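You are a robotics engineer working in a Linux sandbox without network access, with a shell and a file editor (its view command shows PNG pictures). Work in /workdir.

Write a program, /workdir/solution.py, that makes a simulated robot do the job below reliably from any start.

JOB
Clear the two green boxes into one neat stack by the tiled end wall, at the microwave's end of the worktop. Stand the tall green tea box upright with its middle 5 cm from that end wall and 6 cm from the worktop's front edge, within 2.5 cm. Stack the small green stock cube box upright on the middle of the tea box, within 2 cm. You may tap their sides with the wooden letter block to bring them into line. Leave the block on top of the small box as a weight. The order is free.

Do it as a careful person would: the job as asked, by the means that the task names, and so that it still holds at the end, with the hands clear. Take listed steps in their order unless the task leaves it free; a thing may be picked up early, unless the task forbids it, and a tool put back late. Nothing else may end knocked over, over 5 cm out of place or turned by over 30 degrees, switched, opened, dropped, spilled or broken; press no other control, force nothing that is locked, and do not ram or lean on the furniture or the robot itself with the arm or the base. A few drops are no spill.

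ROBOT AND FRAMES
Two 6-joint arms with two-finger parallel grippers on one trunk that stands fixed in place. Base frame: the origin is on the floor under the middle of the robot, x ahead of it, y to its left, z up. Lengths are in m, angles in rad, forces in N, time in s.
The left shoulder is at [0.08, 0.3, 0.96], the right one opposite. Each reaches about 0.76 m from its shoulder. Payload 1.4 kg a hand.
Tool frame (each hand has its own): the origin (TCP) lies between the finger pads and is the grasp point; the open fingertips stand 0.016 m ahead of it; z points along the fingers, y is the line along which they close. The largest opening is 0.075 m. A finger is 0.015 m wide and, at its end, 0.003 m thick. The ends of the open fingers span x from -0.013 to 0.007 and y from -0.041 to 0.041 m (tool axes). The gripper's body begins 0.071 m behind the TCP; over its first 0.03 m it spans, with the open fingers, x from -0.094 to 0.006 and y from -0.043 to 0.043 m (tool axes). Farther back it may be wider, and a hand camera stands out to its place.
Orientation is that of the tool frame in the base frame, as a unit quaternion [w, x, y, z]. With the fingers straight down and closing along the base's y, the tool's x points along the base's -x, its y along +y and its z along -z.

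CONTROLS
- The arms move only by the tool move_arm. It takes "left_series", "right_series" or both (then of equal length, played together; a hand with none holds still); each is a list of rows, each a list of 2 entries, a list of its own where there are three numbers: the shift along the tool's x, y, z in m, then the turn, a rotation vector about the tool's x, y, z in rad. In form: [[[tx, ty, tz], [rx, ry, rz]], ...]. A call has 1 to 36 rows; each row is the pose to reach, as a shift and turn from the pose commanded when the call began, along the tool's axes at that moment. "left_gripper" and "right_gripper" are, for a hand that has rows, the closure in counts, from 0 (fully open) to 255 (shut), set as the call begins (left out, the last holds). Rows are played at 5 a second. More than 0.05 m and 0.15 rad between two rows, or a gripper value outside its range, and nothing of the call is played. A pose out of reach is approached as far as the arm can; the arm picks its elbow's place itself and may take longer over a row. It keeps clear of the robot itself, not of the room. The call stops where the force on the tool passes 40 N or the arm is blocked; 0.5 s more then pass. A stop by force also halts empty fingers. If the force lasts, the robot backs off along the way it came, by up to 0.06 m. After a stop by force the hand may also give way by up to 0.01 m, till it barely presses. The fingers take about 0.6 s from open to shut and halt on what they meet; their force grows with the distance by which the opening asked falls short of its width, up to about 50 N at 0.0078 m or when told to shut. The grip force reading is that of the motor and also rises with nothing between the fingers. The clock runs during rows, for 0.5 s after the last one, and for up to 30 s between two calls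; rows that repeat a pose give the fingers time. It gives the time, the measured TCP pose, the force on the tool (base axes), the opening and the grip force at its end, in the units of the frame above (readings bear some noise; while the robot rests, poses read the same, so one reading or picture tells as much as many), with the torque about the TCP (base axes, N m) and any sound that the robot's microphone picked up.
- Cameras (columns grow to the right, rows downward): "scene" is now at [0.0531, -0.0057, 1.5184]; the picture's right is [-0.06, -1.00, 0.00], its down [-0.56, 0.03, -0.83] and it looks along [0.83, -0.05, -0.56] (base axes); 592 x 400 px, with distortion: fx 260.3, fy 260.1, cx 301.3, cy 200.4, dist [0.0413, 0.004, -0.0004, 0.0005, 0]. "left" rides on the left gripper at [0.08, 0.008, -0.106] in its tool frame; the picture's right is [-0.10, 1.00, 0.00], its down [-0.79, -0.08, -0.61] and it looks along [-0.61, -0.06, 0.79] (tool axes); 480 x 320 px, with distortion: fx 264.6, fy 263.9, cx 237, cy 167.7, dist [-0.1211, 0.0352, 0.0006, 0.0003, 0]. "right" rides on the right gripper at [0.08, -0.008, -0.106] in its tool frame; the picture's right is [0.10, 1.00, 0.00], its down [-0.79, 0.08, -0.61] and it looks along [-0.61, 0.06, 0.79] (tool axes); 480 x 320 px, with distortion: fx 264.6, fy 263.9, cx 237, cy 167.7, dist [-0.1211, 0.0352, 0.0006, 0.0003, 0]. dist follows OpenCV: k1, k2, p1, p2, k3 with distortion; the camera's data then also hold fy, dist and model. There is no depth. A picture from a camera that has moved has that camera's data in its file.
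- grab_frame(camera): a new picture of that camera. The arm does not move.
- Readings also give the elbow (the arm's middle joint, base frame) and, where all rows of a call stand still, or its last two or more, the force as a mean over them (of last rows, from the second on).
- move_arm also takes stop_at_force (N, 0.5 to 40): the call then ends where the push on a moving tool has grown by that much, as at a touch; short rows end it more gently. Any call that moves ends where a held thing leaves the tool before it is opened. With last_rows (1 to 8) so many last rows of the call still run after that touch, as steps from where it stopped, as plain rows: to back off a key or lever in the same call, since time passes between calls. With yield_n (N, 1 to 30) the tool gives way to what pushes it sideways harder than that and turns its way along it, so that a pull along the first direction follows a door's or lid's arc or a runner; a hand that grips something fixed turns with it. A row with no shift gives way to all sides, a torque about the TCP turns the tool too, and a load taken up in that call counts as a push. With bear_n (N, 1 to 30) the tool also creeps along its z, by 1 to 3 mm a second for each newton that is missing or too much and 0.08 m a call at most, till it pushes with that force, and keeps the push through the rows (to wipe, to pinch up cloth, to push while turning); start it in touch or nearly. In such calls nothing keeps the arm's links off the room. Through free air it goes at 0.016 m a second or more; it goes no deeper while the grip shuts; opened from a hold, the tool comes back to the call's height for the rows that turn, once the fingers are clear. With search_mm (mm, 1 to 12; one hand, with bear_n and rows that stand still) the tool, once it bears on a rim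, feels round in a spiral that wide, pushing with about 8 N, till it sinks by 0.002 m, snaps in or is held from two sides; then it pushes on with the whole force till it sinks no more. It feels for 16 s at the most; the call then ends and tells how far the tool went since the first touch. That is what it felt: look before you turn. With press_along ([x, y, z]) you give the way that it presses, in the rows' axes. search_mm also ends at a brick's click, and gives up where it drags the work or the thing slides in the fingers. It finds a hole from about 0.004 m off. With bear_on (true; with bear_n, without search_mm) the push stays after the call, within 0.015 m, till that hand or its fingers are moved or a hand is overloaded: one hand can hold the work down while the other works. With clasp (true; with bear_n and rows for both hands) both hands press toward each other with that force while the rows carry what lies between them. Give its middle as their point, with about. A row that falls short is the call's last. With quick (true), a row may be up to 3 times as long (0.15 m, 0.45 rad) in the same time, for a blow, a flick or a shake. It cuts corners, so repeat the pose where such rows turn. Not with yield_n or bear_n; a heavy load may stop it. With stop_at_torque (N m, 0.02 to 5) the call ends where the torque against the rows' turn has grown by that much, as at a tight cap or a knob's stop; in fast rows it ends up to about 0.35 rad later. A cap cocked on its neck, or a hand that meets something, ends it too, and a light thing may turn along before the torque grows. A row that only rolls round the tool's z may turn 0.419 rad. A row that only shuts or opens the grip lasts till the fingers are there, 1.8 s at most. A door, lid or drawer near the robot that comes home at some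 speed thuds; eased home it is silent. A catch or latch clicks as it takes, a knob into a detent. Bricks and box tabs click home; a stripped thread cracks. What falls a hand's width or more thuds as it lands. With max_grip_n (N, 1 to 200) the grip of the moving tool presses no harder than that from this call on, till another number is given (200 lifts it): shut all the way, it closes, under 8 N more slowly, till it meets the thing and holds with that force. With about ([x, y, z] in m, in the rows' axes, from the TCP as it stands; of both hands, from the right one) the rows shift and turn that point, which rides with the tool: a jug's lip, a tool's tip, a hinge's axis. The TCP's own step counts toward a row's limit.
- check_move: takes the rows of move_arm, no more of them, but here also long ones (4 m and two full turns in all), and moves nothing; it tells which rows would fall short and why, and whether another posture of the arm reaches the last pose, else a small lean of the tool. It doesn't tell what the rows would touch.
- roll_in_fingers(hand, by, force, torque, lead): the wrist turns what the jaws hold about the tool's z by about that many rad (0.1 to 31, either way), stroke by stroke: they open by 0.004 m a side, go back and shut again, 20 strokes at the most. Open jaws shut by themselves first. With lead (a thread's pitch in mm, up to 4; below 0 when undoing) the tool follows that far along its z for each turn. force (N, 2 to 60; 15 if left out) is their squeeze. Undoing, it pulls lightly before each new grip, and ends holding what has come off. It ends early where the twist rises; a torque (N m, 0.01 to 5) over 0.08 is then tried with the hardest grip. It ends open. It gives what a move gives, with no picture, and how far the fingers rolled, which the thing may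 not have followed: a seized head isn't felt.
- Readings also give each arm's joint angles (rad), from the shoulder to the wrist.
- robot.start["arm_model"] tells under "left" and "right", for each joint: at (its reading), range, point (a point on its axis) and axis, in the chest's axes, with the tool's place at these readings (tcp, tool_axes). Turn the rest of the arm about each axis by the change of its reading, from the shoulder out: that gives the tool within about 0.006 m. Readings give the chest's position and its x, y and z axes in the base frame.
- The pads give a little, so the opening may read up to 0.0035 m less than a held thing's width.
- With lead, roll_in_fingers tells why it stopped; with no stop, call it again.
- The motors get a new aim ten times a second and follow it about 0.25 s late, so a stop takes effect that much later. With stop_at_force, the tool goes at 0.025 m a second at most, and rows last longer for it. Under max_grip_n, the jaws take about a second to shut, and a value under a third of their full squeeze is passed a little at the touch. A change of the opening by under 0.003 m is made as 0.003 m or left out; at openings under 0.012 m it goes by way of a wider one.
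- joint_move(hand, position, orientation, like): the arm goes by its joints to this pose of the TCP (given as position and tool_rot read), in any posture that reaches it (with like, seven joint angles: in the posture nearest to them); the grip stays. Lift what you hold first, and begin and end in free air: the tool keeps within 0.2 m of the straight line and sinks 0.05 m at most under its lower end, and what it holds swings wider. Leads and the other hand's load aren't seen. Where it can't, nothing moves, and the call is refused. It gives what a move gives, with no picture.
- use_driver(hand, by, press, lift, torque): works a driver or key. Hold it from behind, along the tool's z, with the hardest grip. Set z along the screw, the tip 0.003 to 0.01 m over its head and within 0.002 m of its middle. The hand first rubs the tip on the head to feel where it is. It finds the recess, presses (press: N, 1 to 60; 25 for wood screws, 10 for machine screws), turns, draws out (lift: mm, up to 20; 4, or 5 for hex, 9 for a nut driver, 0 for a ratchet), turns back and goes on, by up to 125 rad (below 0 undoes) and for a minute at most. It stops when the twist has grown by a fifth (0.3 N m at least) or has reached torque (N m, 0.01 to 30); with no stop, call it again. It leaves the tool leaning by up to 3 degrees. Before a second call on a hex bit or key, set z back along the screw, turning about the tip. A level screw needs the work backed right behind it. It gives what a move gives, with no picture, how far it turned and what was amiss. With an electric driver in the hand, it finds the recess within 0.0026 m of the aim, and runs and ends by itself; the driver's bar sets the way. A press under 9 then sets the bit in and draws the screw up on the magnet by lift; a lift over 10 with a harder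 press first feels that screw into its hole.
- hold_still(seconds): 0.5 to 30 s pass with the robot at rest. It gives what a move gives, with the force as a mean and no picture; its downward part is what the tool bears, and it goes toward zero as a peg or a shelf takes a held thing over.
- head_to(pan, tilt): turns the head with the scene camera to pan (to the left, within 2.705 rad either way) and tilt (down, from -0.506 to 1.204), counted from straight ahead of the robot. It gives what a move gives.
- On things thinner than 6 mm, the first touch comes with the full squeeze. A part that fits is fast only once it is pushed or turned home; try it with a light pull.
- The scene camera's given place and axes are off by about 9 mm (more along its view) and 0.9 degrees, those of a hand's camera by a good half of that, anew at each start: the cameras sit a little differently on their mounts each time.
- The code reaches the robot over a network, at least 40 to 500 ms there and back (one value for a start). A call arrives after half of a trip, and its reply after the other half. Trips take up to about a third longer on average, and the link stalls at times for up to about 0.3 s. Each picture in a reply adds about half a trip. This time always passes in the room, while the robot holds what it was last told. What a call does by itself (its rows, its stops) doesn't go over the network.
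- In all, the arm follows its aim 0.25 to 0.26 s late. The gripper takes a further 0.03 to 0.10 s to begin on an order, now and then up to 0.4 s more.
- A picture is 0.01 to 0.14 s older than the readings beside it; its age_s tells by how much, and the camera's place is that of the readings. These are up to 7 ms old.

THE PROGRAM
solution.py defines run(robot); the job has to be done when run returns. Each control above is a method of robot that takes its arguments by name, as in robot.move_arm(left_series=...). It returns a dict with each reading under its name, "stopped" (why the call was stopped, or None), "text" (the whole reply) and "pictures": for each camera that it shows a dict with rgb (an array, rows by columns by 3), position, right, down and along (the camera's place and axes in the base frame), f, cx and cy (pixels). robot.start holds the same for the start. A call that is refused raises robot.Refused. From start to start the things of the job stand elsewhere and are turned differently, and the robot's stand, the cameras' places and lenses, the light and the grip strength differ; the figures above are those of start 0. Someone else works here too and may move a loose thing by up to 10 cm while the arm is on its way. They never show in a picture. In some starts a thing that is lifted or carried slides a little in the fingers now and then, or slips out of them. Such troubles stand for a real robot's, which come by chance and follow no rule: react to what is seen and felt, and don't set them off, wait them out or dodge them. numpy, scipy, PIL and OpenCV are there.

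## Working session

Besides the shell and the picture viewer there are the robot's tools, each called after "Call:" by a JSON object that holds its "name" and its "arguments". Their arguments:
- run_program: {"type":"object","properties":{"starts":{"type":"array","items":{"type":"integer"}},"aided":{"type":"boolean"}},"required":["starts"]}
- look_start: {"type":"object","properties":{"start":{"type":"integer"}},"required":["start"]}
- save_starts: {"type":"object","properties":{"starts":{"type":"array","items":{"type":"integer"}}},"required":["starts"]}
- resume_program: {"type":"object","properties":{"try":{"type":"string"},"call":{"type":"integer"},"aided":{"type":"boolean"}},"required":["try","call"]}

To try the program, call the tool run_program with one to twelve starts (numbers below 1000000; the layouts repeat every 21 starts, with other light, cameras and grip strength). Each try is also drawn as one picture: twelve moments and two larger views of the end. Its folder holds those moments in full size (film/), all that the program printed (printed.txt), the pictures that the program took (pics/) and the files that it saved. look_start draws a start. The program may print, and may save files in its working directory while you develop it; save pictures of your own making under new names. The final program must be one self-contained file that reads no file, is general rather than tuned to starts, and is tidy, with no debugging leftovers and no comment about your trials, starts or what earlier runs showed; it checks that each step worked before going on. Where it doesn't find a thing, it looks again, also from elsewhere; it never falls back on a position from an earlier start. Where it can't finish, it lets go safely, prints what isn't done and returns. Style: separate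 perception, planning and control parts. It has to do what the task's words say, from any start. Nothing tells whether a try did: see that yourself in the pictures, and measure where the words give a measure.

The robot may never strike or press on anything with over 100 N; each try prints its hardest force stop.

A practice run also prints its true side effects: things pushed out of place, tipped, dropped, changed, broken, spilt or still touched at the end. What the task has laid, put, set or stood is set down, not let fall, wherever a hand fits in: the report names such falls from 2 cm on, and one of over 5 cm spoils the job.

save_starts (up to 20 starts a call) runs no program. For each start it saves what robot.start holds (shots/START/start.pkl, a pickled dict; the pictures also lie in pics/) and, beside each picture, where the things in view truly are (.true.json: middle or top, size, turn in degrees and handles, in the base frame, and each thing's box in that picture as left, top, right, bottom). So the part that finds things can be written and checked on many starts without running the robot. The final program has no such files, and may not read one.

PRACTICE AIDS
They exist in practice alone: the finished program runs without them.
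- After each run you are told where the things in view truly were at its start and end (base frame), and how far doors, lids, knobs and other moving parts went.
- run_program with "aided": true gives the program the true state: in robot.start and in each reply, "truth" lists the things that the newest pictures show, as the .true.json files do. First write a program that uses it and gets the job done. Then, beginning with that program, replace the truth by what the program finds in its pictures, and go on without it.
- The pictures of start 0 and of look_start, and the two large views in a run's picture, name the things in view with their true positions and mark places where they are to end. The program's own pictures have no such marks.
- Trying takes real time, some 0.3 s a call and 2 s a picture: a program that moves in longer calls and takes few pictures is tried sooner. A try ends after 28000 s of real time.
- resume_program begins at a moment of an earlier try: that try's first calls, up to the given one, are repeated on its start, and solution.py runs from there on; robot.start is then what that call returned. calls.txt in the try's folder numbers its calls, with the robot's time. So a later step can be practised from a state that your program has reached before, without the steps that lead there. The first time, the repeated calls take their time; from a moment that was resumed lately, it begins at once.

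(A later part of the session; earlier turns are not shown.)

```bash
cd /workdir; cat src/e_control.py
```

```text
# =====================================================================================
# Control: moving the arms, and carrying the plans out
# =====================================================================================

FREE, CARRYING, CAREFUL = 0.035, 0.02, 0.008    # paces, in metres a row
JOINT_LAGS = np.array([[0.22, 0.5, 0.42, 0.4, 0.33, 0.32], [-0.22, -0.85, -0.62, -0.5, -0.33, -0.32]]) * DEG
GRIP_FORCES = {"tea": 10, "stock": 10, "block": 15}
HEAD_POSES = ((-0.35, 0.8), (0.15, 0.8), (-0.7, 0.65))
WORDS = {"tea": "the tea box", "stock": "the stock cube box", "block": "the letter block"}
MOST_ROUNDS = 30


class Setback(Exception):
    """A step did not go as planned."""


def misfit(first, second):
    """How far apart two poses are, with a degree counted as a millimetre."""
    return max(distance_between(first, second), angle_between(first, second) * 0.001 / DEG)


class Arms:
    """Moves the tools to true poses, and keeps the world told of where they are."""

    def __init__(self, robot):
        self.robot = robot
        self.world = World(*self.read(robot.start))
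        self.aims = dict(self.world.readings)

    @staticmethod
    def read(reply):
        return ({hand: frame(from_quaternion(reply[hand + "_tool_rot"]), reply[hand + "_position"]) for hand in HANDS},
                {hand: reply[hand + "_opening"] for hand in HANDS})

    def play(self, hand, aims, **options):
        moves = [inverse(self.aims[hand]) @ aim for aim in aims]
        rows = [[move[:3, 3].tolist(), turn_vector(move).tolist()] for move in moves]
        try:
            reply = self.robot.move_arm(**{hand + "_series": rows}, **options)
        except self.robot.Refused as refusal:
            raise Setback(f"a move was refused: {refusal}") from refusal
        self.world.note_arms(*self.read(reply))
        reading = self.world.readings[hand]
        astray = distance_between(reading, aims[-1]) > 0.04 or angle_between(reading, aims[-1]) > 10 * DEG
        self.aims[hand] = reading if reply["stopped"] or astray else aims[-1]
        if reply["stopped"]:
            raise Setback(reply["stopped"])

    def follow(self, hand, tools, pace):
        """Passes through these poses, aiming each joint ahead by as much as its friction will hold it back."""
        now = self.world.readings[hand]
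        gap = inverse(now) @ self.aims[hand]
        lead = np.linalg.lstsq(joint_levers(hand, now).T, np.append(gap[:3, 3], turn_vector(gap)), rcond=1e-3)[0]
        angles, aims = solve_arm(hand, now).angles, []
        for reading in steps_along([now] + [self.world.reading_for(hand, tool) for tool in tools], pace, 3 * pace):
            change = solve_arm(hand, reading).angles - angles
            lacking = np.where(change > 0, *JOINT_LAGS) - lead
            lead = lead + lacking * np.minimum(1, np.abs(change) / np.where(lacking * change > 0, 0.8 * DEG, 5 * DEG))
            angles = angles + change
            aims.append(reading @ twist(lead @ joint_levers(hand, reading)))
        aims = steps_along([self.aims[hand], *aims, aims[-1]], 0.048, 0.14)
        for first in range(0, len(aims), 36):
            self.play(hand, aims[first:first + 36])

    def reach(self, hand, tool, pace, tolerance):
        """Goes to a pose and corrects what is left over, unless something holds the hand back."""
        for attempt in range(5):
            error = misfit(self.world.tool(hand), tool)
            if error < tolerance:
                return
            if attempt and error > 0.022:
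                raise Setback(f"the {hand} hand is held back")
            self.follow(hand, [tool], pace)

    def set_opening(self, hand, opening, **options):
        counts = round(255 * (1 - opening / FULL_OPENING))
        self.play(hand, [self.aims[hand]] * 5, **{hand + "_gripper": counts}, **options)


class Worker:
    """Looks, plans and acts in rounds until the stack stands."""

    def __init__(self, robot):
        self.robot, self.arms = robot, Arms(robot)
        self.world = self.arms.world
        self.head_pose = None
        for hand in HANDS:
            self.world.view(hand, robot.start["pictures"][hand])

    def room(self):
        return Room(self.world.corner(), self.world.loose_things())

    # ---- looking

    def view(self, camera):
        return self.world.view(camera, self.robot.grab_frame(camera=camera)["pictures"][camera])

    def sees(self, hand, name):
        return any(name in self.view(hand).learn([name]) for _ in range(2))

    def turn_head(self, pose):
        if pose != self.head_pose:
            self.robot.head_to(pan=pose[0], tilt=pose[1])
            self.world.note_head_turn()
            self.head_pose = pose

    def search(self, camera):
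        """Checks all things against one picture, and seeks those that are not where they were."""
        view = self.view(camera)
        if not self.world.corner_found and camera == "scene":
            view.find_corner()
        if not self.world.corner_found:
            return False
        seen = view.learn(list(self.world.turns) if camera == "scene" else [])
        missing = [name for name in SIZES if name not in seen
                   and (not self.world.knows(name) or view.would_show(name, 0.6))]
        for name in missing:
            self.world.forget(name)
        for name in missing:
            view.find(name)
        return all(map(self.world.knows, SIZES))

    def survey(self):
        """Finds everything with the head's camera or, failing that, with those of the hands."""
        for pose in HEAD_POSES:
            self.turn_head(pose)
            if self.search("scene"):
                return
        if self.world.corner_found:
            for hand, tool in lookouts(self.room()):
                self.travel(hand, tool)
                if self.search(hand):
                    break
            self.rest()

    # ---- empty hands

    def travel(self, hand, tool):
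        path = [tool]
        if self.world.corner_found:
            path = plan_transit(self.room(), hand, self.world.tool(hand), tool, self.world.openings[hand])
        self.arms.follow(hand, path, FREE)

    def rest(self):
        for hand in HANDS:
            if misfit(self.world.tool(hand), REST[hand]) > 0.03:
                self.travel(hand, REST[hand])

    def withdraw(self, hand):
        """Backs a hand away from whatever may be at its fingers."""
        tool = self.world.tool(hand)
        if self.world.corner_found and tool[0, 3] > self.world.corner()[0] - 0.04:
            back = -heading(math.atan2(tool[1, 2], tool[0, 2]))
            raised = shifted(tool, 0.02 * Z + 0.005 * back)
            self.arms.follow(hand, [raised, shifted(raised, 0.01 * Z + 0.07 * back)], CAREFUL)

    def approach(self, plan, stations_at):
        """Goes to a thing by two stations, watching it and following small changes in where it seems to be."""
        name, hand, planned = plan.name, plan.hand, self.world.pose(plan.name)

        def stations_after_a_look():
            if not self.sees(hand, name):
                raise Setback(f"{WORDS[name]} is not where it was")
            if misfit(self.world.pose(name), planned) > 0.016:
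                raise Setback(f"{WORDS[name]} has moved")
            return stations_at(self.world.pose(name))

        self.travel(hand, stations_at(planned)[0])
        self.arms.reach(hand, stations_at(planned)[0], CARRYING, 0.012)
        stations = stations_after_a_look()
        for _ in range(4):
            self.arms.reach(hand, stations[1], CARRYING, 0.002)
            stations = stations_after_a_look()
            if misfit(self.world.tool(hand), stations[1]) < 0.003:
                break
        if misfit(self.world.tool(hand), stations[1]) > 0.008:
            raise Setback(f"the hand does not get to {WORDS[name]}")

    def push(self, plan):
        self.arms.set_opening(plan.hand, 0.0)
        self.approach(plan, lambda pose: [pose @ tool for tool in plan.path[:2]])
        path = [self.world.pose(plan.name) @ tool for tool in plan.path[2:]]
        self.world.put_resting(plan.name, plan.outcome, 0.012, 12 * DEG)
        self.arms.follow(plan.hand, path[:-2], CAREFUL / 2)
        self.arms.follow(plan.hand, path[-2:], CARRYING)

    # ---- taking, carrying and setting down

    def transfer(self, plan):
        self.take(plan)
        passed = plan.route[0]
        try:
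            for station in plan.route[:-1]:
                self.carry_to(plan, station)
                passed = station
                self.check_load(plan)
                self.carry_to(plan, station)
            self.line_up(plan)
        except Setback:
            self.abandon(plan, passed)
            raise
        self.set_down(plan)

    def take(self, plan):
        name, hand = plan.name, plan.hand
        self.arms.set_opening(hand, plan.opening)
        self.approach(plan, lambda pose: way_in(name, pose, pose @ plan.grip))
        grip = self.world.pose(name) @ plan.grip
        self.arms.follow(hand, [between(self.world.tool(hand), grip, 0.45)], CAREFUL)
        self.view(hand).learn([name])
        self.arms.reach(hand, self.world.pose(name) @ plan.grip, CAREFUL, 0.003)
        self.view(hand).learn([name])
        if misfit(self.world.tool(hand), self.world.pose(name) @ plan.grip) > 0.01:
            raise Setback(f"{WORDS[name]} is not between the fingers")
        self.arms.set_opening(hand, 0.0, max_grip_n=GRIP_FORCES[name])
        if not self.holds(plan):
            self.arms.set_opening(hand, plan.opening)
            raise Setback(f"the fingers did not shut squarely on {WORDS[name]}")
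        self.world.put_held(name, hand)

    def holds(self, plan):
        return -0.006 < self.world.openings[plan.hand] - plan.width < 0.004

    def tool_for(self, plan, pose):
        """The tool pose that gives the held thing this pose."""
        return pose @ inverse(self.world.own_pose(plan.name))

    def carry_to(self, plan, station):
        self.arms.reach(plan.hand, self.tool_for(plan, station), CARRYING, 0.006)

    def check_load(self, plan):
        if not self.holds(plan):
            raise Setback(f"{WORDS[plan.name]} has slipped out")
        if not self.sees(plan.hand, plan.name) or misfit(inverse(self.world.own_pose(plan.name)), plan.grip) > 0.014:
            raise Setback(f"{WORDS[plan.name]} has slid in the fingers")

    def line_up(self, plan):
        """Centres the held thing over its place in the stack, by what both cameras show of it."""
        if plan.is_final:
            self.turn_head(HEAD_POSES[0])
            for _ in range(3):
                self.view("scene").learn([plan.name, *CARRIERS[plan.name]])
                hover = shifted(plan.route[-2], np.append(final_spot(self.room(), plan.name).position
                                                          - plan.route[-2][:2, 3], 0))
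                if distance_between(hover, plan.route[-2]) > 0.025:
                    raise Setback("the stack has moved")
                if misfit(self.world.pose(plan.name), hover) < 0.003:
                    break
                self.arms.reach(plan.hand, self.tool_for(plan, hover), CAREFUL, 0.002)
                self.check_load(plan)

    def support_below(self, name):
        return self.room().support_below(name, self.world.pose(name))

    def set_down(self, plan):
        """Lowers the held thing straight down until it stands, lets go and backs away."""
        name, hand = plan.name, plan.hand
        support = self.support_below(name) or plan.route[-1][2, 3] - half_height(name, plan.route[-1])
        end = resting(name, self.world.pose(name), support)
        try:
            for _ in range(4):
                before = self.world.pose(name)[2, 3]
                self.arms.follow(hand, [self.tool_for(plan, shifted(end, -0.004 * Z))], CAREFUL)
                after = self.world.pose(name)[2, 3]
                if after < end[2, 3] - 0.002 or (before - after < 0.001 and after < end[2, 3] + 0.006):
                    break
        finally:
            self.let_go(plan, support)
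        self.arms.follow(hand, way_out(name, self.world.pose(name), self.world.tool(hand))[1:2], CAREFUL)
        self.arms.follow(hand, way_out(name, end, end @ plan.grip)[2:], CARRYING)
        self.view(hand).learn([name])

    def let_go(self, plan, support):
        pose = resting(plan.name, self.world.pose(plan.name), support)
        self.world.put_resting(plan.name, pose, 0.004, 3 * DEG)
        if self.world.openings[plan.hand] > 0.015:
            self.arms.set_opening(plan.hand, max(plan.release, min(self.world.openings[plan.hand] + 0.01, FULL_OPENING)))

    def abandon(self, plan, passed):
        """Ends a carry early. What is still held is set down, if need be back at the last station passed."""
        with contextlib.suppress(Setback):
            self.arms.set_opening(plan.hand, 0.0)
        if self.world.openings[plan.hand] < plan.width / 2:
            self.let_go(plan, TOP)
            return
        if self.support_below(plan.name) is None:
            with contextlib.suppress(Setback):
                self.arms.follow(plan.hand, [self.tool_for(plan, passed)], CAREFUL)
        self.set_down(plan)

    # ---- the whole job

    def work(self):
        """Returns the things that are not in place in the end."""
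        idle = 0
        for _ in range(MOST_ROUNDS):
            plan = None
            try:
                self.rest()
                self.survey()
                left = unfinished(self.room())
                if not left or idle == 2:
                    return left
                plan = next_step(self.room(), left[0]) if self.world.knows(left[0]) else None
                idle = 0 if plan else idle + 1
                if plan:
                    (self.push if isinstance(plan, Push) else self.transfer)(plan)
            except Setback as setback:
                print(f"Setback: {setback}")
                if plan:
                    with contextlib.suppress(Setback):
                        self.withdraw(plan.hand)
        with contextlib.suppress(Setback):
            self.rest()
            self.survey()
        return unfinished(self.room())


def run(robot):
    left = Worker(robot).work()
    if left:
        print("Not done: " + ", ".join(WORDS[name] for name in left) + " not in place.")
    else:
        print("Done: the stack stands, with the block on top.")
```

```bash
cd /workdir; cat src/d_plan.py
```

```text
# =====================================================================================
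# Planning: what to do next, and along which poses
# =====================================================================================

GOAL = np.array([0.06, 0.05])       # the tea box's middle, from the front edge and from the end wall
AIM = np.array([0.063, 0.058])      # a little farther out, to leave room for the fingers
STACK_AZIMUTH = -15 * DEG
TOLERANCES = {"tea": 0.02, "stock": 0.015, "block": 0.012}
STANDS_ON = {"stock": "tea", "block": "stock"}
LANE, BACK_ROW = 0.055, 0.16        # distances from the front edge: to carry along, and to put aside
CARRY_HEIGHT, CROSSING_HEIGHT = 0.016, 0.03     # under a thing: over the worktop, and over the stack
GRIP_DEPTHS = {"tea": 0.03, "stock": 0.02, "block": 0.013}
FULL_OPENING = 0.075
PUSHING_TIP, PUSH_SLANT = np.array([0, 0, 0.012]), 15 * DEG
REST = {hand: frame(hand_axes(-side * 12 * DEG, 45 * DEG), (0.31, side * 0.33, 0.96))
        for hand, side in (("left", 1), ("right", -1))}

# Boxes in the corner's frame: low corner, high corner, distance to keep.
FURNITURE = (
    ((0, -0.1, -0.9), (0.7, 1.5, 0), 0.008),               # worktop and cupboards
    ((-0.06, 0.7, -0.9), (0.7, 1.5, -0.04), 0.01),         # washing machine
    ((0, -0.4, -0.9), (0.7, 0, 1.0), 0.005),               # end wall
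    ((-0.5, -0.4, -0.9), (0.1, -0.12, 1.0), 0.01),         # back door and its handle
    ((0.205, 0, 0), (0.7, 0.44, 0.5), 0.005),              # microwave
    ((0.168, 0.128, 0.04), (0.22, 0.16, 0.23), 0.005),     # its handle
    ((0.28, 0, 0), (0.7, 1.5, 0.5), 0.01),                 # what stands along the back
)

Spot = namedtuple("Spot", "position support azimuth is_final", defaults=[False])
Transfer = namedtuple("Transfer", "name hand grip width opening release route merit is_final")
Push = namedtuple("Push", "name hand path outcome merit")


def between(first, second, share):
    rotation = first[:3, :3] @ turn(share * turn_vector(first[:3, :3].T @ second[:3, :3]))
    return frame(rotation, first[:3, 3] + share * (second[:3, 3] - first[:3, 3]))


def steps_along(poses, shift, angle):
    """The poses after the first, with as many in between as keeps every step this small."""
    steps = []
    for first, second in zip(poses, poses[1:]):
        count = max(distance_between(first, second) / shift, angle_between(first, second) / angle)
        count = max(1, math.ceil(count))
        steps += [between(first, second, step / count) for step in range(1, count + 1)]
    return steps


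def balls_along(start, end, count, radius):
    return np.column_stack([np.linspace(start, end, count), np.full(count, radius)])


@functools.lru_cache(maxsize=None)
def hand_balls(opening):
    """The hand as balls (x, y, z, radius) in the tool's frame; the fingers come first."""
    finger = [np.linspace(tip, root, 8) for tip, root in (
        ((0.007, 0, 0.016), (0.007, 0.003, -0.058)), ((0.007, 0.003, 0.016), (0.007, 0.026, -0.058)),
        ((-0.001, 0.003, 0.016), (-0.04, 0.026, -0.06)), ((-0.008, 0, 0.016), (-0.088, 0.003, -0.062)),
        ((-0.008, 0.003, 0.016), (-0.088, 0.026, -0.062)))]
    fingers = np.vstack([on_finger(np.vstack(finger), side, opening) for side in (-1, 1)])
    body = [balls_along((x, -0.035, -0.075), (x, 0.035, -0.075), 5, 0.017) for x in (-0.008, -0.032, -0.056, -0.08)]
    wrist = balls_along((-0.044, 0, -0.105), (-0.044, 0, -0.18), 4, 0.042)
    stick = balls_along((0, 0, -0.117), (0.075, 0, -0.118), 5, 0.009)
    camera = balls_along((0.088, -0.012, -0.117), (0.088, 0.012, -0.117), 3, 0.015)
    return np.vstack([np.column_stack([fingers, np.zeros(len(fingers))]), *body, wrist, stick, camera])


@functools.lru_cache(maxsize=None)
def surface_points(name):
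    size = SIZES[name]
    grid = np.array(list(itertools.product(*(np.linspace(-0.5, 0.5, math.ceil(s / 0.02) + 1) for s in size))))
    return grid[np.abs(grid).max(axis=1) > 0.49] * size


class Room:
    """Furniture and things as they stand, to test poses against."""

    SPARE_REACH = 0.012

    def __init__(self, corner, things, snug=None):
        self.corner, self.things = corner, things
        boxes = [(frame(None, corner + (np.add(low, high)) / 2), np.subtract(high, low), margin)
                 for low, high, margin in FURNITURE]
        boxes += [(pose, SIZES[name], 0.0 if name == snug else 0.008) for name, pose in things.items()]
        self.frames = np.array([inverse(pose) for pose, _, _ in boxes])
        self.halves = np.array([size / 2 for _, size, _ in boxes])[:, None]
        self.margins = np.array([margin for _, _, margin in boxes])

    def without(self, *names):
        return Room(self.corner, {name: pose for name, pose in self.things.items() if name not in names})

    def with_thing(self, name, pose):
        """The room with a thing at this pose, and the fingers allowed to come close to it."""
        return Room(self.corner, {**self.things, name: pose}, name)

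    def from_corner(self, name):
        return (self.things[name][:3, 3] - self.corner)[:2]

    def spot(self, ahead, along, azimuth):
        return Spot(self.corner[:2] + (ahead, along), TOP, azimuth)

    def gaps(self, points, radii=0.0):
        """For each box, the least distance of these balls from it."""
        beyond = np.abs(points @ self.frames[:, :3, :3].transpose(0, 2, 1) + self.frames[:, None, :3, 3]) - self.halves
        distances = np.linalg.norm(np.maximum(beyond, 0), axis=2) + np.minimum(beyond.max(axis=2), 0)
        return (distances - radii).min(axis=1)

    def slack(self, hand, tool, opening):
        """Room to spare for an arm at this pose; below zero it is out of reach or too near something."""
        reach = solve_arm(hand, tool).slack - self.SPARE_REACH
        if reach < -0.01:
            return reach
        balls = hand_balls(round(opening, 3))
        return min(reach, (self.gaps(apply(tool, balls[:, :3]), balls[:, 3]) - self.margins).min())

    def path_slack(self, hand, tools, opening):
        least = self.slack(hand, tools[-1], opening)
        for tool in [tools[0]] + steps_along(tools, 0.015, 8 * DEG):
            if least < -0.01:
                break
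            least = min(least, self.slack(hand, tool, opening))
        return least

    def load_slack(self, name, route):
        """Room to spare for a moved thing, from all but the worktop. It may stay as near as it begins."""
        gaps = [self.gaps(apply(pose, surface_points(name))) for pose in [route[0]] + steps_along(route, 0.015, 8 * DEG)]
        return (np.array(gaps) - np.minimum(self.margins, gaps[0] - 0.002))[:, 1:].min()

    def support_below(self, name, pose):
        """The height of what a thing would stand on if it were lowered, or None if it would meet an edge."""
        for other in CARRIERS[name][::-1]:
            if other in self.things and np.linalg.norm((self.things[other] - pose)[:2, 3]) < TOLERANCES[name]:
                return self.top_of(other)
        return TOP if self.gaps(apply(resting(name, pose, TOP), surface_points(name)))[1:].min() > 0 else None

    def top_of(self, name):
        return self.things[name][2, 3] + half_height(name, self.things[name])


def azimuth_of(tool):
    """Which way a level pair of fingers faces."""
    return math.atan2(-tool[0, 1], tool[1, 1])


def pitch_of(tool):
    return math.atan2(tool[:3, 2] @ heading(azimuth_of(tool)), -tool[2, 2])


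def box_azimuth(pose):
    return wrapped(math.atan2(pose[1, 0], pose[0, 0]), np.pi)


def grips(name, pose, pitches):
    """Tool poses for taking a standing thing, each with the width between the fingers."""
    size, up = SIZES[name], upward_axis(pose)
    for across, along in itertools.permutations(axis for axis in range(3) if axis != up):
        if size[across] > 0.066:
            continue
        for way in (-1, 1):
            azimuth = math.atan2(way * pose[1, along], way * pose[0, along])
            if abs(azimuth) < 100 * DEG:
                point = (pose[:3, 3] - heading(azimuth) * 0.3 * (size[along] - 0.04)
                         + Z * (size[up] / 2 - min(GRIP_DEPTHS[name], size[up] / 3)))
                for pitch in pitches:
                    yield frame(hand_axes(azimuth, pitch), point), size[across]


def way_in(name, pose, tool):
    """From where to look at a thing, where the fingertips are just short of it, and the tool pose itself."""
    azimuth = azimuth_of(tool)
    forward = heading(azimuth)
    near_side = (apply(pose, corners(SIZES[name])) @ forward).min()
    entry = shifted(tool, forward * (near_side - tool[:3, 3] @ forward - 0.028) + 0.014 * Z)
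    view = frame(hand_axes(azimuth, min(pitch_of(tool), 55 * DEG)), entry[:3, 3] - 0.055 * forward + 0.025 * Z)
    return [view, entry, tool]


def way_out(name, pose, tool):
    return way_in(name, pose, tool)[::-1]


def routes(room, name, start, end):
    """Ways to carry a thing, the best first: low over the worktop, rising only where it has to."""
    first, last = shifted(start, CARRY_HEIGHT * Z), shifted(end, CARRY_HEIGHT * Z)

    def at(like, x, y, z):
        return frame(like[:3, :3], (x, y, z))

    lane, (x0, y0, z0), (x1, y1, z1) = room.corner[0] + LANE, first[:3, 3], last[:3, 3]
    low, high = min(z0, z1), max(z0, z1)
    if high - low < 0.03:
        yield [first, last, end]
        yield [first, at(last, lane, y0, z0), at(last, lane, y1, z1), last, end]
        yield [first, at(between(first, last, 0.5), lane, y0, z0), last, end]
        yield [first, at(last, x0, y1, z1), last, end]
    elif z1 > z0:
        above = shifted(end, CROSSING_HEIGHT * Z)
        for ahead in (0.05, 0.035, 0.02, 0.0):
            rise = [at(last, x1 + ahead, y1 + 0.125, height) for height in (z0, above[2, 3])] + [above, end]
            yield [first] + rise
            yield [first, at(last, lane, y0, z0)] + rise
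    else:
        above = shifted(start, CROSSING_HEIGHT * Z)
        yield [above, at(first, x0, y0 + 0.125, above[2, 3]), at(first, x0, y0 + 0.125, z1), last, end]
    if name != "tea":
        over = max(high - CARRY_HEIGHT, TOP + 0.06 + half_height(name, start)) + CROSSING_HEIGHT
        yield [first, at(first, x0, y0, over), at(last, x1, y1, over), last, end]


def plan_transfer(room, name, spots, leeway=0.0):
    """The best way to move a thing to the first of these spots that allows any, or None."""
    start, others = room.things[name], room.without(name)
    around = others.with_thing(name, start)
    pitches = np.arange(50, 90, 5) * DEG if name == "tea" else np.arange(44, 72, 2) * DEG
    liked = 70 * DEG if name == "tea" else 50 * DEG
    takes = []
    for hand, (tool, width) in itertools.product(HANDS, grips(name, start, pitches)):
        for opening in sorted({FULL_OPENING, min(width + 0.02, FULL_OPENING)}, reverse=True):
            slack = around.path_slack(hand, way_in(name, start, tool), opening)
            if slack >= -leeway:
                takes.append((hand, tool, width, opening, slack))
                break
    for spot in spots:
        plans = [finish_transfer(others, name, start, spot, take, leeway) for take in takes]
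        plans = [plan._replace(merit=min(plan.merit, 0.004) - 0.004 * abs(pitch_of(start @ plan.grip) - liked)
                               - 0.001 * abs(azimuth_of(start @ plan.grip)) + 0.002 * (plan.hand == "right"))
                 for plan in plans if plan]
        if plans:
            return max(plans, key=lambda plan: plan.merit)
    return None


def finish_transfer(others, name, start, spot, take, leeway):
    hand, tool, width, opening, slack = take
    grip = inverse(start) @ tool
    end = turned(start, Z * (spot.azimuth - azimuth_of(tool)))
    end[:3, 3] = (*spot.position, spot.support + half_height(name, end))
    after = others.with_thing(name, end)
    exits = [(after.path_slack(hand, way_out(name, end, end @ grip), release), release)
             for release in (min(width + spare, FULL_OPENING) for spare in (0.024, 0.014))]
    exit_slack, release = max(exits, key=lambda entry: min(entry[0], 0.004))
    if exit_slack < -leeway:
        return None
    for route in routes(others, name, start, end):
        load_slack = others.load_slack(name, route[:-1])
        if load_slack >= -leeway:
            carry_slack = others.path_slack(hand, [pose @ grip for pose in route], width)
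            if carry_slack >= -leeway:
                return Transfer(name, hand, grip, width, opening, release, route,
                                min(slack, exit_slack, carry_slack), spot.is_final)
    return None


def plan_relay(room, name, spot, leeway):
    """A move to the spot, or else to a stop from where one more grip gets the thing there."""
    direct = plan_transfer(room, name, [spot], leeway)
    if direct:
        return direct
    middle = -room.corner[1]
    here = middle if name == "tea" else min(room.from_corner(name)[1], middle)
    for along in sorted(np.arange(0.19, 0.66, 0.04), key=lambda along: abs(along - here)):
        first = plan_transfer(room, name, [room.spot(LANE + 0.015, along, 0.0)], leeway)
        if first and plan_transfer(room.without(name).with_thing(name, first.route[-1]), name, [spot], leeway):
            return first
    return None


def plan_aside(room, name, leeway):
    """A move of a small thing to the back of the worktop, out of the tea box's way."""
    liked = {"stock": 0.25, "block": 0.37}[name]
    alongs = [along for along in sorted(np.arange(0.22, 0.6, 0.03), key=lambda along: abs(along - liked))
              if all(np.linalg.norm(room.from_corner(other) - (BACK_ROW, along)) > (0.15 if other == "tea" else 0.1)
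                     for other in room.things if other != name)]
    return plan_transfer(room, name, [room.spot(ahead, along, 0.0)
                                      for along in alongs for ahead in (BACK_ROW, BACK_ROW - 0.01)], leeway)


def pushed_poses(name, pose, point, force, angle):
    """How a box slides and turns by angle while a fingertip pushes it at a point (both in its own frame)."""
    radius = np.linalg.norm(np.delete(SIZES[name], upward_axis(pose))) / 2
    spin = (pose[:3, :3] @ np.cross(point, force))[2] / radius ** 2
    poses = [pose]
    for _ in range(round(angle / (5 * DEG))):
        halfway = turned(poses[-1], Z * math.copysign(2.5 * DEG, spin))
        poses.append(shifted(turned(halfway, Z * math.copysign(2.5 * DEG, spin)),
                             halfway[:3, :3] @ force * 5 * DEG / abs(spin)))
    return poses


def plan_push(room, name, leeway):
    """A push low down near a corner that turns a box until a hand can take it, without driving it backward."""
    start, size, others = room.things[name], SIZES[name], room.without(name)
    up, axes, options = upward_axis(start), np.eye(3), []
    low = start[:3, :3].T @ Z * (min(0.028, size[up] / 2) - size[up] / 2)
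    for face, along in itertools.permutations(axis for axis in range(3) if axis != up):
        for side, end, angle in itertools.product((-1, 1), (-1, 1), np.arange(20, 75, 10) * DEG):
            inward, outward = -side * axes[face], end * axes[along]
            point = -inward * size[face] / 2 + outward * (size[along] / 2 - 0.013) + low
            poses = pushed_poses(name, start, point, inward * math.cos(PUSH_SLANT) + outward * math.sin(PUSH_SLANT), angle)
            ahead = poses[-1][0, 3] - room.corner[0]
            if ahead > 0.055 and others.load_slack(name, poses) >= -leeway:
                ease = min(take_ease(others, name, pose) for pose in (poses[-3], poses[-1]))
                backward = max(0.0, ahead - max(room.from_corner(name)[0], 0.1))
                if ease > 0:
                    options.append((min(ease, 0.03) - 0.02 * angle - 0.6 * backward, poses, point, inward))
    for _, poses, point, inward in sorted(options, key=lambda option: -option[0]):
        after = others.with_thing(name, poses[-2])
        plan = best_pusher(others, name, poses, point, inward, leeway)
        if plan and plan_relay(after, name, final_spot(after, name), leeway):
            return plan
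    return None


def take_ease(others, name, pose):
    """How much reach is to spare for the best grip on a thing, if it has one that is free."""
    around = others.with_thing(name, pose)
    return max((solve_arm(hand, tool).slack - Room.SPARE_REACH
                for hand, (tool, _) in itertools.product(HANDS, grips(name, pose, np.arange(45, 80, 5) * DEG))
                if around.slack(hand, tool, FULL_OPENING) > 0), default=-1.0)


def best_pusher(others, name, poses, point, inward, leeway):
    """The hand and its attitude that can follow a point of the box through these poses with the most room."""
    tips = [apply(pose, point - 0.004 * inward) for pose in poses]
    inward, last_inward = poses[0][:3, :3] @ inward, poses[-1][:3, :3] @ inward
    facing, best = math.atan2(inward[1], inward[0]), None
    rooms = [others.with_thing(name, pose) for pose in (poses[0], poses[-1])]
    beyond_tips = hand_balls(0.0)[hand_balls(0.0)[:, 2] < -0.01]
    for hand, swing, pitch, roll in itertools.product(HANDS, ladder(60, 20), (45, 55, 65, 75), ladder(90, 45)):
        axes = hand_axes(facing + swing * DEG, pitch * DEG, roll * DEG)
        tools = [frame(axes, tip - axes @ PUSHING_TIP) for tip in tips]
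        slack = min(solve_arm(hand, tool).slack - Room.SPARE_REACH for tool in (tools[0], tools[-1]))
        for room, tool in zip(rooms, (tools[0], tools[-1])):
            if slack >= -leeway:
                slack = min(slack, room.gaps(apply(tool, beyond_tips[:, :3]), beyond_tips[:, 3]).min() - 0.008)
        merit = min(slack, 0.008) - 0.002 * abs(roll * DEG)
        if slack < -leeway or (best and merit <= best.merit):
            continue
        ready = shifted(tools[0], -0.02 * inward)
        view = shifted(ready, -0.02 * inward - 0.07 * heading(facing + swing * DEG) + 0.04 * Z)
        away = shifted(tools[-1], -0.025 * last_inward - 0.02 * heading(facing + swing * DEG) + 0.01 * Z)
        path = [view, ready, *tools, away, shifted(away, -0.05 * heading(facing + swing * DEG) + 0.03 * Z)]
        if min(others.path_slack(hand, path, 0.0), rooms[0].path_slack(hand, path[:2], 0.0),
               rooms[1].path_slack(hand, path[-2:], 0.0)) >= -leeway:
            best = Push(name, hand, [inverse(poses[0]) @ tool for tool in path], poses[-1], merit)
    return best


def plan_transit(room, hand, start, end, opening):
    """Poses that take an empty hand from start to end, around whatever is in the way."""
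    def drawn_back(tool, lift):
        return shifted(tool, X * min(0.0, room.corner[0] - 0.09 - tool[0, 3]) + Z * lift)

    paths = [[start, end]]
    for lift in (0.0, 0.05, 0.12):
        paths.append([start, drawn_back(start, lift), drawn_back(end, lift), end])
        paths.append([start, shifted(start, Z * (lift + 0.04)), shifted(end, Z * (lift + 0.04)), end])
    ends = min(room.slack(hand, start, opening), room.slack(hand, end, opening), 0.02)
    return max(paths, key=lambda path: min(room.path_slack(hand, path, opening), ends - 0.002))[1:]


def lookouts(room):
    """Tool poses from which the hands' cameras see along the worktop and behind what stands on it."""
    for hand, along, azimuth in (("right", 0.2, 0), ("right", 0.4, -35), ("right", 0.3, 35),
                                 ("left", 0.7, -35), ("left", 0.8, 10)):
        yield hand, frame(hand_axes(azimuth * DEG, 30 * DEG), room.corner + (-0.07, along, 0.1))


def stands_on(room, name, other):
    if name not in room.things or other not in room.things:
        return False
    upper, lower = room.things[name], room.things[other]
    gap = upper[:3, 3] - lower[:3, 3] - Z * (half_height(name, upper) + half_height(other, lower))
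    return abs(gap[2]) < 0.01 and np.linalg.norm(gap[:2]) < 0.05


def is_upright(room, name):
    return name == "block" or room.things[name][2, 2] > 0.9


def is_in_place(room, name):
    if name not in room.things or not is_upright(room, name):
        return False
    if name == "tea":
        return np.linalg.norm(room.from_corner(name) - GOAL) < TOLERANCES[name]
    below = STANDS_ON[name]
    return (stands_on(room, name, below)
            and np.linalg.norm(room.from_corner(name) - room.from_corner(below)) < TOLERANCES[name])


def unfinished(room):
    """The things that are not where they belong, from the bottom of the stack up."""
    return list(itertools.dropwhile(lambda name: is_in_place(room, name), SIZES))


def final_spot(room, name):
    if name == "tea":
        return Spot(room.corner[:2] + AIM, TOP, STACK_AZIMUTH, True)
    below = room.things[STANDS_ON[name]]
    azimuth = np.clip(box_azimuth(below), STACK_AZIMUTH - 20 * DEG, STACK_AZIMUTH + 10 * DEG)
    return Spot(below[:2, 3], room.top_of(STANDS_ON[name]), azimuth, True)


def blocks_lane(room, name):
    """Whether a small thing stands where the tea box has to pass."""
    points = apply(room.things[name], corners(SIZES[name])) - room.corner
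    return points[:, 1].min() < room.from_corner("tea")[1] + 0.05 and (
        points[:, 0].min() < LANE + 0.053 or points[:, 1].min() < 0.1 and points[:, 0].min() < 0.125)


def next_step(room, name):
    """The next move toward getting this thing into place, or None if there is none."""
    small = [other for other in ("block", "stock") if other != name and other in room.things
             and other in unfinished(room)]
    on_top = [other for other in small if any(stands_on(room, other, below) for below in (name, *small))]
    in_lane = [other for other in small[::-1] if name == "tea" and blocks_lane(room, other)]
    for leeway in (0.0, 0.004, 0.008):
        for other in on_top[:1] or in_lane:
            plan = plan_aside(room, other, leeway)
            if plan:
                return plan
        if on_top or not is_upright(room, name):
            continue
        plan = plan_relay(room, name, final_spot(room, name), leeway)
        if not plan and not in_lane:
            plan = plan_push(room, name, leeway)
        if plan:
            return plan
    return None
```

```bash
cd /workdir; cat src/b_vision.py
```

```text
# =====================================================================================
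# Perception: pictures, models of what they show, and matching the two
# =====================================================================================

Segment = namedtuple("Segment", "start end outward cue")
Samples = namedtuple("Samples", "points pixels normals cues segments")
Match = namedtuple("Match", "score index shift")

# An edge cue lists the colour layers that may drop outward across it, and a drop that counts.
EDGE_CUES = {
    "green": (("green", 0.06),),
    "label": (("pale", 0.05),),
    "wood": (("warm", 0.04),),
    "tiles": (("broad", 0.06),),
    "dark": (("dark", 0.07),),
    "beige": (("blue", 0.012), ("warm", 0.04)),
}


class Picture:
    """One camera picture, its lens and the colour layers drawn from it."""

    def __init__(self, data):
        axes = np.array([data["right"], data["down"], data["along"]], float).T
        self.given_pose = frame(turn(turn_vector(axes)), data["position"])
        self.focal = np.array([data["f"], data.get("fy", data["f"])])
        self.centre = np.array([data["cx"], data["cy"]])
        self.distortion = data.get("dist", np.zeros(5))
        self.height, self.width = data["rgb"].shape[:2]
        smooth = cv2.GaussianBlur(data["rgb"].astype(np.float32), (0, 0), 0.8)
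        red, green, blue = cv2.split(np.log(smooth + 15))
        self.layers = {
            "green": np.clip(green - red - 2 * np.maximum(blue - green - 0.1, 0), -0.2, 0.5),
            "pale": np.clip(blue - red, -0.6, -0.05),
            "warm": np.clip(red - blue, 0.05, 0.55),
            "broad": cv2.morphologyEx(np.maximum(red - blue, 0.15), cv2.MORPH_OPEN, np.ones((7, 7), np.uint8)),
            "blue": np.minimum(blue - green, -0.05),
            "red": red - green,
            "dark": -(red + green + blue) / 3,
        }
        self.slopes = {
            name: np.dstack([cv2.Sobel(layer, cv2.CV_32F, 1, 0), cv2.Sobel(layer, cv2.CV_32F, 0, 1)]) / 8
            for name, layer in self.layers.items()
        }
        self.hues = {
            "green": np.clip((self.layers["green"] - 0.27) / 0.12, -1, 1),
            "warm": np.clip((red - blue - 0.12) / 0.1, -1, 1),
        }

    def project(self, points):
        """Pixels of points given in the camera's frame."""
        x, y = (points[:, :2] / np.maximum(points[:, 2:], 1e-3)).T
        k1, k2, p1, p2, k3 = self.distortion
        r2 = np.minimum(x * x + y * y, 3.0)
        gain = 1 + r2 * (k1 + r2 * (k2 + r2 * k3))
        bent = np.column_stack([x * gain + 2 * p1 * x * y + p2 * (r2 + 2 * x * x),
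                                y * gain + 2 * p2 * x * y + p1 * (r2 + 2 * y * y)])
        return bent * self.focal + self.centre

    def holds(self, pixels, border=3):
        return ((pixels >= border) & (pixels < (self.width - border, self.height - border))).all(axis=-1)

    def cover(self, bodies, margin):
        """A mask of the convex bodies, each given by its corners in the camera's frame."""
        mask = np.zeros((self.height, self.width), np.uint8)
        for body in bodies:
            a, b = np.triu_indices(len(body), 1)
            points = (body[a] + np.linspace(0, 1, 5)[:, None, None] * (body[b] - body[a])).reshape(-1, 3)
            points = points[points[:, 2] > 0.02]
            if len(points) > 2:
                pixels = np.clip(self.project(points), -2000, 2000).round().astype(np.int32)
                cv2.fillConvexPoly(mask, cv2.convexHull(pixels), 1)
        return cv2.dilate(mask, np.ones((2 * margin + 1, 2 * margin + 1), np.uint8))


def read_at(image, pixels):
    """An image's values at an array of pixels, of any shape."""
    spots = pixels.reshape(1, -1, 2).astype(np.float32)
    values = cv2.remap(image, spots, None, cv2.INTER_LINEAR, borderMode=cv2.BORDER_REPLICATE)
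    return values.reshape(pixels.shape[:-1] + image.shape[2:])


class Lines:
    """A model that is nothing but fixed line segments."""

    hue = None

    def __init__(self, segments, slack):
        self.fixed, self.slack = segments, slack

    def segments(self, eye):
        return self.fixed


class Cuboid:
    """A box or block: its outline, and the hue to expect on and around it."""

    def __init__(self, name):
        self.size = SIZES[name]
        self.printed = name != "block"
        self.slack = 0.0004 if self.printed else 0.0007
        self.hue = "green" if self.printed else "warm"

    def facing(self, eye):
        return [(axis, side) for axis in range(3) for side in (-1, 1) if side * eye[axis] > self.size[axis] / 2]

    def segments(self, eye):
        seen, axes, found = self.facing(eye), np.eye(3), []
        for (axis, side), other, way in itertools.product(seen, range(3), (-1, 1)):
            if other != axis and (other, way) not in seen:
                middle = (side * axes[axis] + way * axes[other]) * self.size / 2
                half = axes[3 - axis - other] * self.size * 0.42
                white_band = (axis, other, way) == (1, 2, -1)
                cue = "beige" if not self.printed else "label" if white_band else "green"
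                found.append(Segment(middle - half, middle + half, way * axes[other], cue))
        return found

    def spots(self, eye):
        """Points on the faces in view, with the hue expected there: +1 has it, -1 lacks it."""
        points, signs = [], []
        for axis, side in self.facing(eye):
            normal = side * np.eye(3)[axis]
            sight = eye - normal * self.size / 2
            slant = normal @ sight / np.linalg.norm(sight)
            if slant < 0.2:
                continue
            layout = FACE_PRINTS[axis if self.printed else 2]
            for across, up, sign in layout[::1 if slant > 0.45 else 2]:
                points.append(np.insert([across, up], axis, side / 2) * self.size)
                signs.append(sign)
        return np.array(points).reshape(-1, 3), np.array(signs)


# Spots on a box's narrow side, wide side and lid: across, up (shares of the face), green or not.
FACE_PRINTS = (
    [(a, u, 1) for u in (0.05, 0.2) for a in (-0.35, 0, 0.35)] + [(a, -0.28, -1) for a in (-0.2, 0, 0.2)],
    [(a, u, 1) for u in (0.4, -0.15) for a in (-0.42, 0.42)]
    + [(a, u, -1) for u in (-0.44, -0.3) for a in (-0.24, 0.24)] + [(0, -0.44, -1)],
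    [(a, u, 1) for u in (-0.28, 0.28) for a in (-0.28, 0.28)] + [(0, 0, 1)],
)


def sample_outline(picture, model, pose, spacing):
    """Points along a model's outline as the camera would see them with the model at this pose."""
    share = np.linspace(0, 1, 64)[:, None]
    parts = []
    for index, segment in enumerate(model.segments(inverse(pose)[:3, 3])):
        points = segment.start + share * (segment.end - segment.start)
        seen = apply(pose, points)
        pixels = picture.project(seen)
        inside = np.flatnonzero(picture.holds(pixels) & (seen[:, 2] > 0.03))
        if len(inside) < 2:
            continue
        along = np.gradient(pixels, axis=0)[inside]
        run = np.cumsum(np.linalg.norm(along, axis=1))
        count = int(np.clip(run[-1] / spacing + 0.5, 1, 24))
        pick = np.searchsorted(run, (np.arange(count) + 0.5) / count * run[-1])
        along, pick = along[pick], inside[pick]
        normals = along[:, ::-1] * (1, -1) / (np.linalg.norm(along, axis=1, keepdims=True) + 1e-9)
        out = picture.project(seen[pick] + 0.001 * pose[:3, :3] @ segment.outward) - pixels[pick]
        normals *= np.where((normals * out).sum(axis=1, keepdims=True) < 0, -1, 1)
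        parts.append((points[pick], pixels[pick], normals, np.full(count, segment.cue, "U5"), np.full(count, index)))
    return Samples(*map(np.concatenate, zip(*parts))) if parts else None


class Matcher:
    """Finds a model in one picture. Nothing of it shows on the covered pixels, and no outline on the hidden ones."""

    PAD = 64
    HIDDEN_SCORE = 0.3

    def __init__(self, picture, model, covered, backdrop=0):
        self.picture, self.model, self.covered, self.hidden = picture, model, covered, covered | backdrop
        self.maps = {}

    def padded(self, image, mask, neutral):
        return np.pad(np.where(mask, np.float32(neutral), image), self.PAD, constant_values=neutral)

    def visible_share(self, pixels):
        return (read_at(self.hidden, pixels) == 0).mean()

    def edge_map(self, cue, direction):
        if (cue, direction) not in self.maps:
            normal = np.array([np.cos(direction * np.pi / 8), np.sin(direction * np.pi / 8)], np.float32)
            strength = np.max([-(self.picture.slopes[layer] @ normal) / drop for layer, drop in EDGE_CUES[cue]], axis=0)
            strength = cv2.GaussianBlur(np.maximum(strength, 0), (0, 0), 0.7)
            self.maps[cue, direction] = self.padded(strength ** 2 / (strength ** 2 + 0.4), self.hidden,
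                                                    self.HIDDEN_SCORE)
        return self.maps[cue, direction]

    def hue_map(self):
        if "hue" not in self.maps:
            self.maps["hue"] = self.padded(self.picture.hues[self.model.hue], self.covered, 0)
        return self.maps["hue"]

    def spacing(self, pose):
        if self.model.hue is None:
            return 7
        return max(2.5, self.model.size.sum() / 18 * self.picture.focal[0] / max(pose[2, 3], 0.05))

    def scores(self, pose, reach):
        """How well the model fits, for each shift in the picture of up to reach pixels."""
        def around(image, pixel):
            column, row = np.round(pixel).astype(int) + self.PAD
            return image[row - reach:row + reach + 1, column - reach:column + reach + 1]

        samples = sample_outline(self.picture, self.model, pose, self.spacing(pose))
        if samples is None:
            return None
        directions = np.round(np.arctan2(*samples.normals.T[::-1]) / (np.pi / 8)).astype(int) % 16
        total = sum(around(self.edge_map(cue, direction), pixel)
                    for cue, direction, pixel in zip(samples.cues, directions, samples.pixels))
        total = (total + 2 * self.HIDDEN_SCORE) / (len(directions) + 2)
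        if self.model.hue is not None:
            points, signs = self.model.spots(inverse(pose)[:3, 3])
            pixels = self.picture.project(apply(pose, points))
            inside = self.picture.holds(pixels)
            agreement = sum(sign * around(self.hue_map(), pixel) for sign, pixel in zip(signs[inside], pixels[inside]))
            total = total + 0.4 * (agreement / max(len(signs), 1) - 0.7)
        return total

    def search(self, poses, reach):
        """The best of these poses and its best shift in the picture."""
        reach = int(min(reach, self.PAD))
        steps = np.arange(-reach, reach + 1) / reach
        penalty = 0.04 * (steps[:, None] ** 2 + steps ** 2)
        best = Match(-1, 0, np.zeros(2))
        for index, pose in enumerate(poses):
            scores = self.scores(pose, reach)
            if scores is not None:
                row, column = np.unravel_index(np.argmax(scores - penalty), scores.shape)
                score = scores[row, column] - penalty[row, column]
                if score > best.score:
                    best = Match(score, index, np.array([column, row]) - reach)
        return best

    def edges(self, pose, shift=0, reach=2.5):
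        """The picture's edges next to the model's outline: the samples moved onto them, their noise,
        and the share of the unhidden outline that has such an edge."""
        samples = sample_outline(self.picture, self.model, pose, 0.6 * self.spacing(pose))
        if samples is None:
            return None, None, 0
        offsets = np.arange(-reach - 0.5, reach + 0.6, 0.25)
        lanes = (samples.pixels + shift)[:, None] + offsets[:, None] * samples.normals[:, None]
        strength = np.zeros(lanes.shape[:2])
        for cue in set(samples.cues):
            for layer, drop in EDGE_CUES[cue]:
                fall = -(read_at(self.picture.slopes[layer], lanes) * samples.normals[:, None]).sum(axis=2) / drop
                strength = np.maximum(strength, fall * (samples.cues == cue)[:, None])
        strength = cv2.GaussianBlur(strength, (7, 1), 1.5)
        peak, rows = strength.argmax(axis=1), np.arange(len(lanes))
        free = self.picture.holds(lanes[rows, peak]) & (read_at(self.hidden, samples.pixels + shift) == 0)
        good = free & (strength[rows, peak] > 0.6) & (peak > 0) & (peak < len(offsets) - 1)
        if good.sum() < 5:
            return None, None, 0
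        found = Samples(*(part[good] for part in samples._replace(pixels=lanes[rows, peak])))
        blur = np.hypot(0.4, self.model.slack * self.picture.focal[0] / apply(pose, found.points)[:, 2])
        sharing = np.bincount(found.segments)[found.segments]
        return found, blur * np.sqrt(np.maximum(sharing / 2, 1)), good.sum() / free.sum()


class Estimate:
    """A Gaussian belief over named groups of numbers."""

    def __init__(self):
        self.mean, self.covariance, self.slots = np.zeros(0), np.zeros((0, 0)), {}

    def reset(self, name, spread, value=0.0):
        """Starts a group anew, independent of all else."""
        if name not in self.slots:
            self.slots[name] = np.arange(len(self.mean), len(self.mean) + len(spread))
            self.mean = np.pad(self.mean, (0, len(spread)))
            self.covariance = np.pad(self.covariance, (0, len(spread)))
        slot = self.slots[name]
        self.mean[slot] = value
        self.covariance[slot, :] = self.covariance[:, slot] = 0
        self.loosen(name, spread)

    def loosen(self, name, spread):
        self.covariance[self.slots[name], self.slots[name]] += np.square(spread)

    def fade(self, name, keep, spread):
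        """Lets a group drift back toward zero and its usual spread."""
        scale = np.ones(len(self.mean))
        scale[self.slots[name]] = keep
        self.mean, self.covariance = self.mean * scale, self.covariance * np.outer(scale, scale)
        self.loosen(name, spread * math.sqrt(1 - keep ** 2))

    def snapshot(self):
        return Fit(self.mean.copy(), self.covariance.copy(), 0.0, {})

    def accept(self, fit):
        self.mean, self.covariance = fit.state.copy(), (fit.covariance + fit.covariance.T) / 2

    def get(self, name, state=None):
        return (self.mean if state is None else state)[self.slots[name]]

    def slopes(self, names, function, state):
        """A function's value and its derivatives by the numbers of the named groups."""
        value = function(state)
        slopes = np.zeros((len(value), len(state)))
        for index in np.concatenate([self.slots[name] for name in names]):
            nudged = state.copy()
            nudged[index] += 1e-5
            slopes[:, index] = (function(nudged) - value) / 1e-5
        return value, slopes

    def spread(self, names, function):
        slopes = self.slopes(names, function, self.mean)[1]
        return np.sqrt(np.diag(slopes @ self.covariance @ slopes.T))

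    def solve(self, names, errors, noise, state, outlier):
        """One Gauss-Newton step from state toward zero errors: the new state, its covariance,
        and how surprising it is."""
        value, slopes = self.slopes(names, errors, state)
        noise = noise * np.sqrt(1 + (value / outlier) ** 2)
        coupling = slopes @ self.covariance
        weights = np.linalg.inv(coupling @ slopes.T + np.diag(noise ** 2))
        pull = weights @ (slopes @ (state - self.mean) - value)
        surprise = pull @ coupling @ slopes.T @ pull
        return self.mean + coupling.T @ pull, self.covariance - coupling.T @ weights @ coupling, surprise


Track = namedtuple("Track", "name groups pose_of matcher pose shift")
Fit = namedtuple("Fit", "state covariance surprise support")


def fit_outlines(estimate, tracks):
    """Refines the matches of one picture together. A track's pose_of(state) is its model's pose in the
    camera and depends on its groups; its pose and shift tell where the search found it."""
    state, groups = estimate.mean, sorted({group for track in tracks for group in track.groups})
    for reach, outliers in ((3.5, (1e3, 4.0, 2.0)), (2.5, (1.5, 1.0)), (2.0, (1.0,))):
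        edges = [track.matcher.edges(track.pose, track.shift, reach) for track in tracks]
        seen = [(track, found, noise) for track, (found, noise, _) in zip(tracks, edges) if found]
        support = {track.name: edge[2] for track, edge in zip(tracks, edges)}
        if not seen:
            return Fit(estimate.mean, estimate.covariance, np.inf, support)

        def errors(trial):
            return np.concatenate([
                ((track.matcher.picture.project(apply(track.pose_of(trial), found.points)) - found.pixels)
                 * found.normals).sum(axis=1) for track, found, _ in seen])

        noises = np.concatenate([noise for _, _, noise in seen])
        for outlier in outliers:
            state, covariance, surprise = estimate.solve(groups, errors, noises, state, outlier)
        tracks = [track._replace(pose=track.pose_of(state), shift=0) for track in tracks]
    return Fit(state, covariance, surprise, support)


# One finger, in the tool's axes, with y counted outward from its pad.
FINGER_OUTER_EDGE = np.array([[0.007, 0.003, 0.015], [0.007, 0.0072, -0.012], [0.007, 0.0225, -0.05]])
FINGER_INNER_EDGE = np.array([[0.005, 0, 0.016], [-0.004, 0, 0.016], [-0.027, 0, -0.0137]])
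FINGER_BODY = np.array([[0.007, 0, 0.016], [0.007, 0.003, 0.016], [-0.005, 0, 0.016], [-0.005, 0.003, 0.016],
                        [0.007, 0.026, -0.058], [0.007, 0, -0.058], [-0.06, 0, -0.058], [-0.085, 0.026, -0.07]])
HAND_BASE = corners(np.array([0.1, 0.1, 0.04])) + (-0.042, 0, -0.078)
WRIST_BODY = corners(np.array([0.06, 0.06, 0.09])) + (-0.044, 0, -0.14)
CAMERA_STICK = corners(np.array([0.11, 0.022, 0.022])) + (0.048, 0, -0.118)


def on_finger(points, side, opening):
    return (points + Y * opening / 2) * (1, side, 1)


def finger_lines(opening):
    segments = []
    for side in (-1, 1):
        for edge, outward in ((FINGER_OUTER_EDGE, side * Y), (FINGER_INNER_EDGE, -side * Y)):
            points = on_finger(edge, side, opening)
            segments += [Segment(a, b, outward, "dark") for a, b in zip(points, points[1:])]
        tip = on_finger(np.array([[0.007, 0.0008, 0.016], [0.007, 0.0022, 0.016]]), side, opening)
        segments.append(Segment(tip[0], tip[1], X + Z, "dark"))
    return Lines(segments, 0.0003)


def hand_bodies(opening):
    return [on_finger(FINGER_BODY, side, opening) for side in (-1, 1)] + [HAND_BASE]


def arm_bodies(hand, tool, opening):
    """A hand and its arm as convex bodies in the base frame."""
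    joints = solve_arm(hand, tool).points
    links = [np.vstack([start + corners(0.06), end + corners(0.06)]) for start, end in zip(joints[1:4], joints[2:5])]
    return [apply(tool, body) for body in hand_bodies(opening) + [WRIST_BODY, CAMERA_STICK]] + links


# In a frame at the corner where the worktop's front edge meets the end wall.
FRONT_EDGE = Lines([Segment(np.array([0, a, -SLAB]), np.array([0, a + 0.24, -SLAB]), -Z, "wood")
                    for a in (0.01, 0.25, 0.49)], 0.0007)
WALL_FOOT = Lines([Segment(np.array([0.015, -0.004, 0]), np.array([0.19, -0.004, 0]), -Y, "tiles")], 0.001)
```

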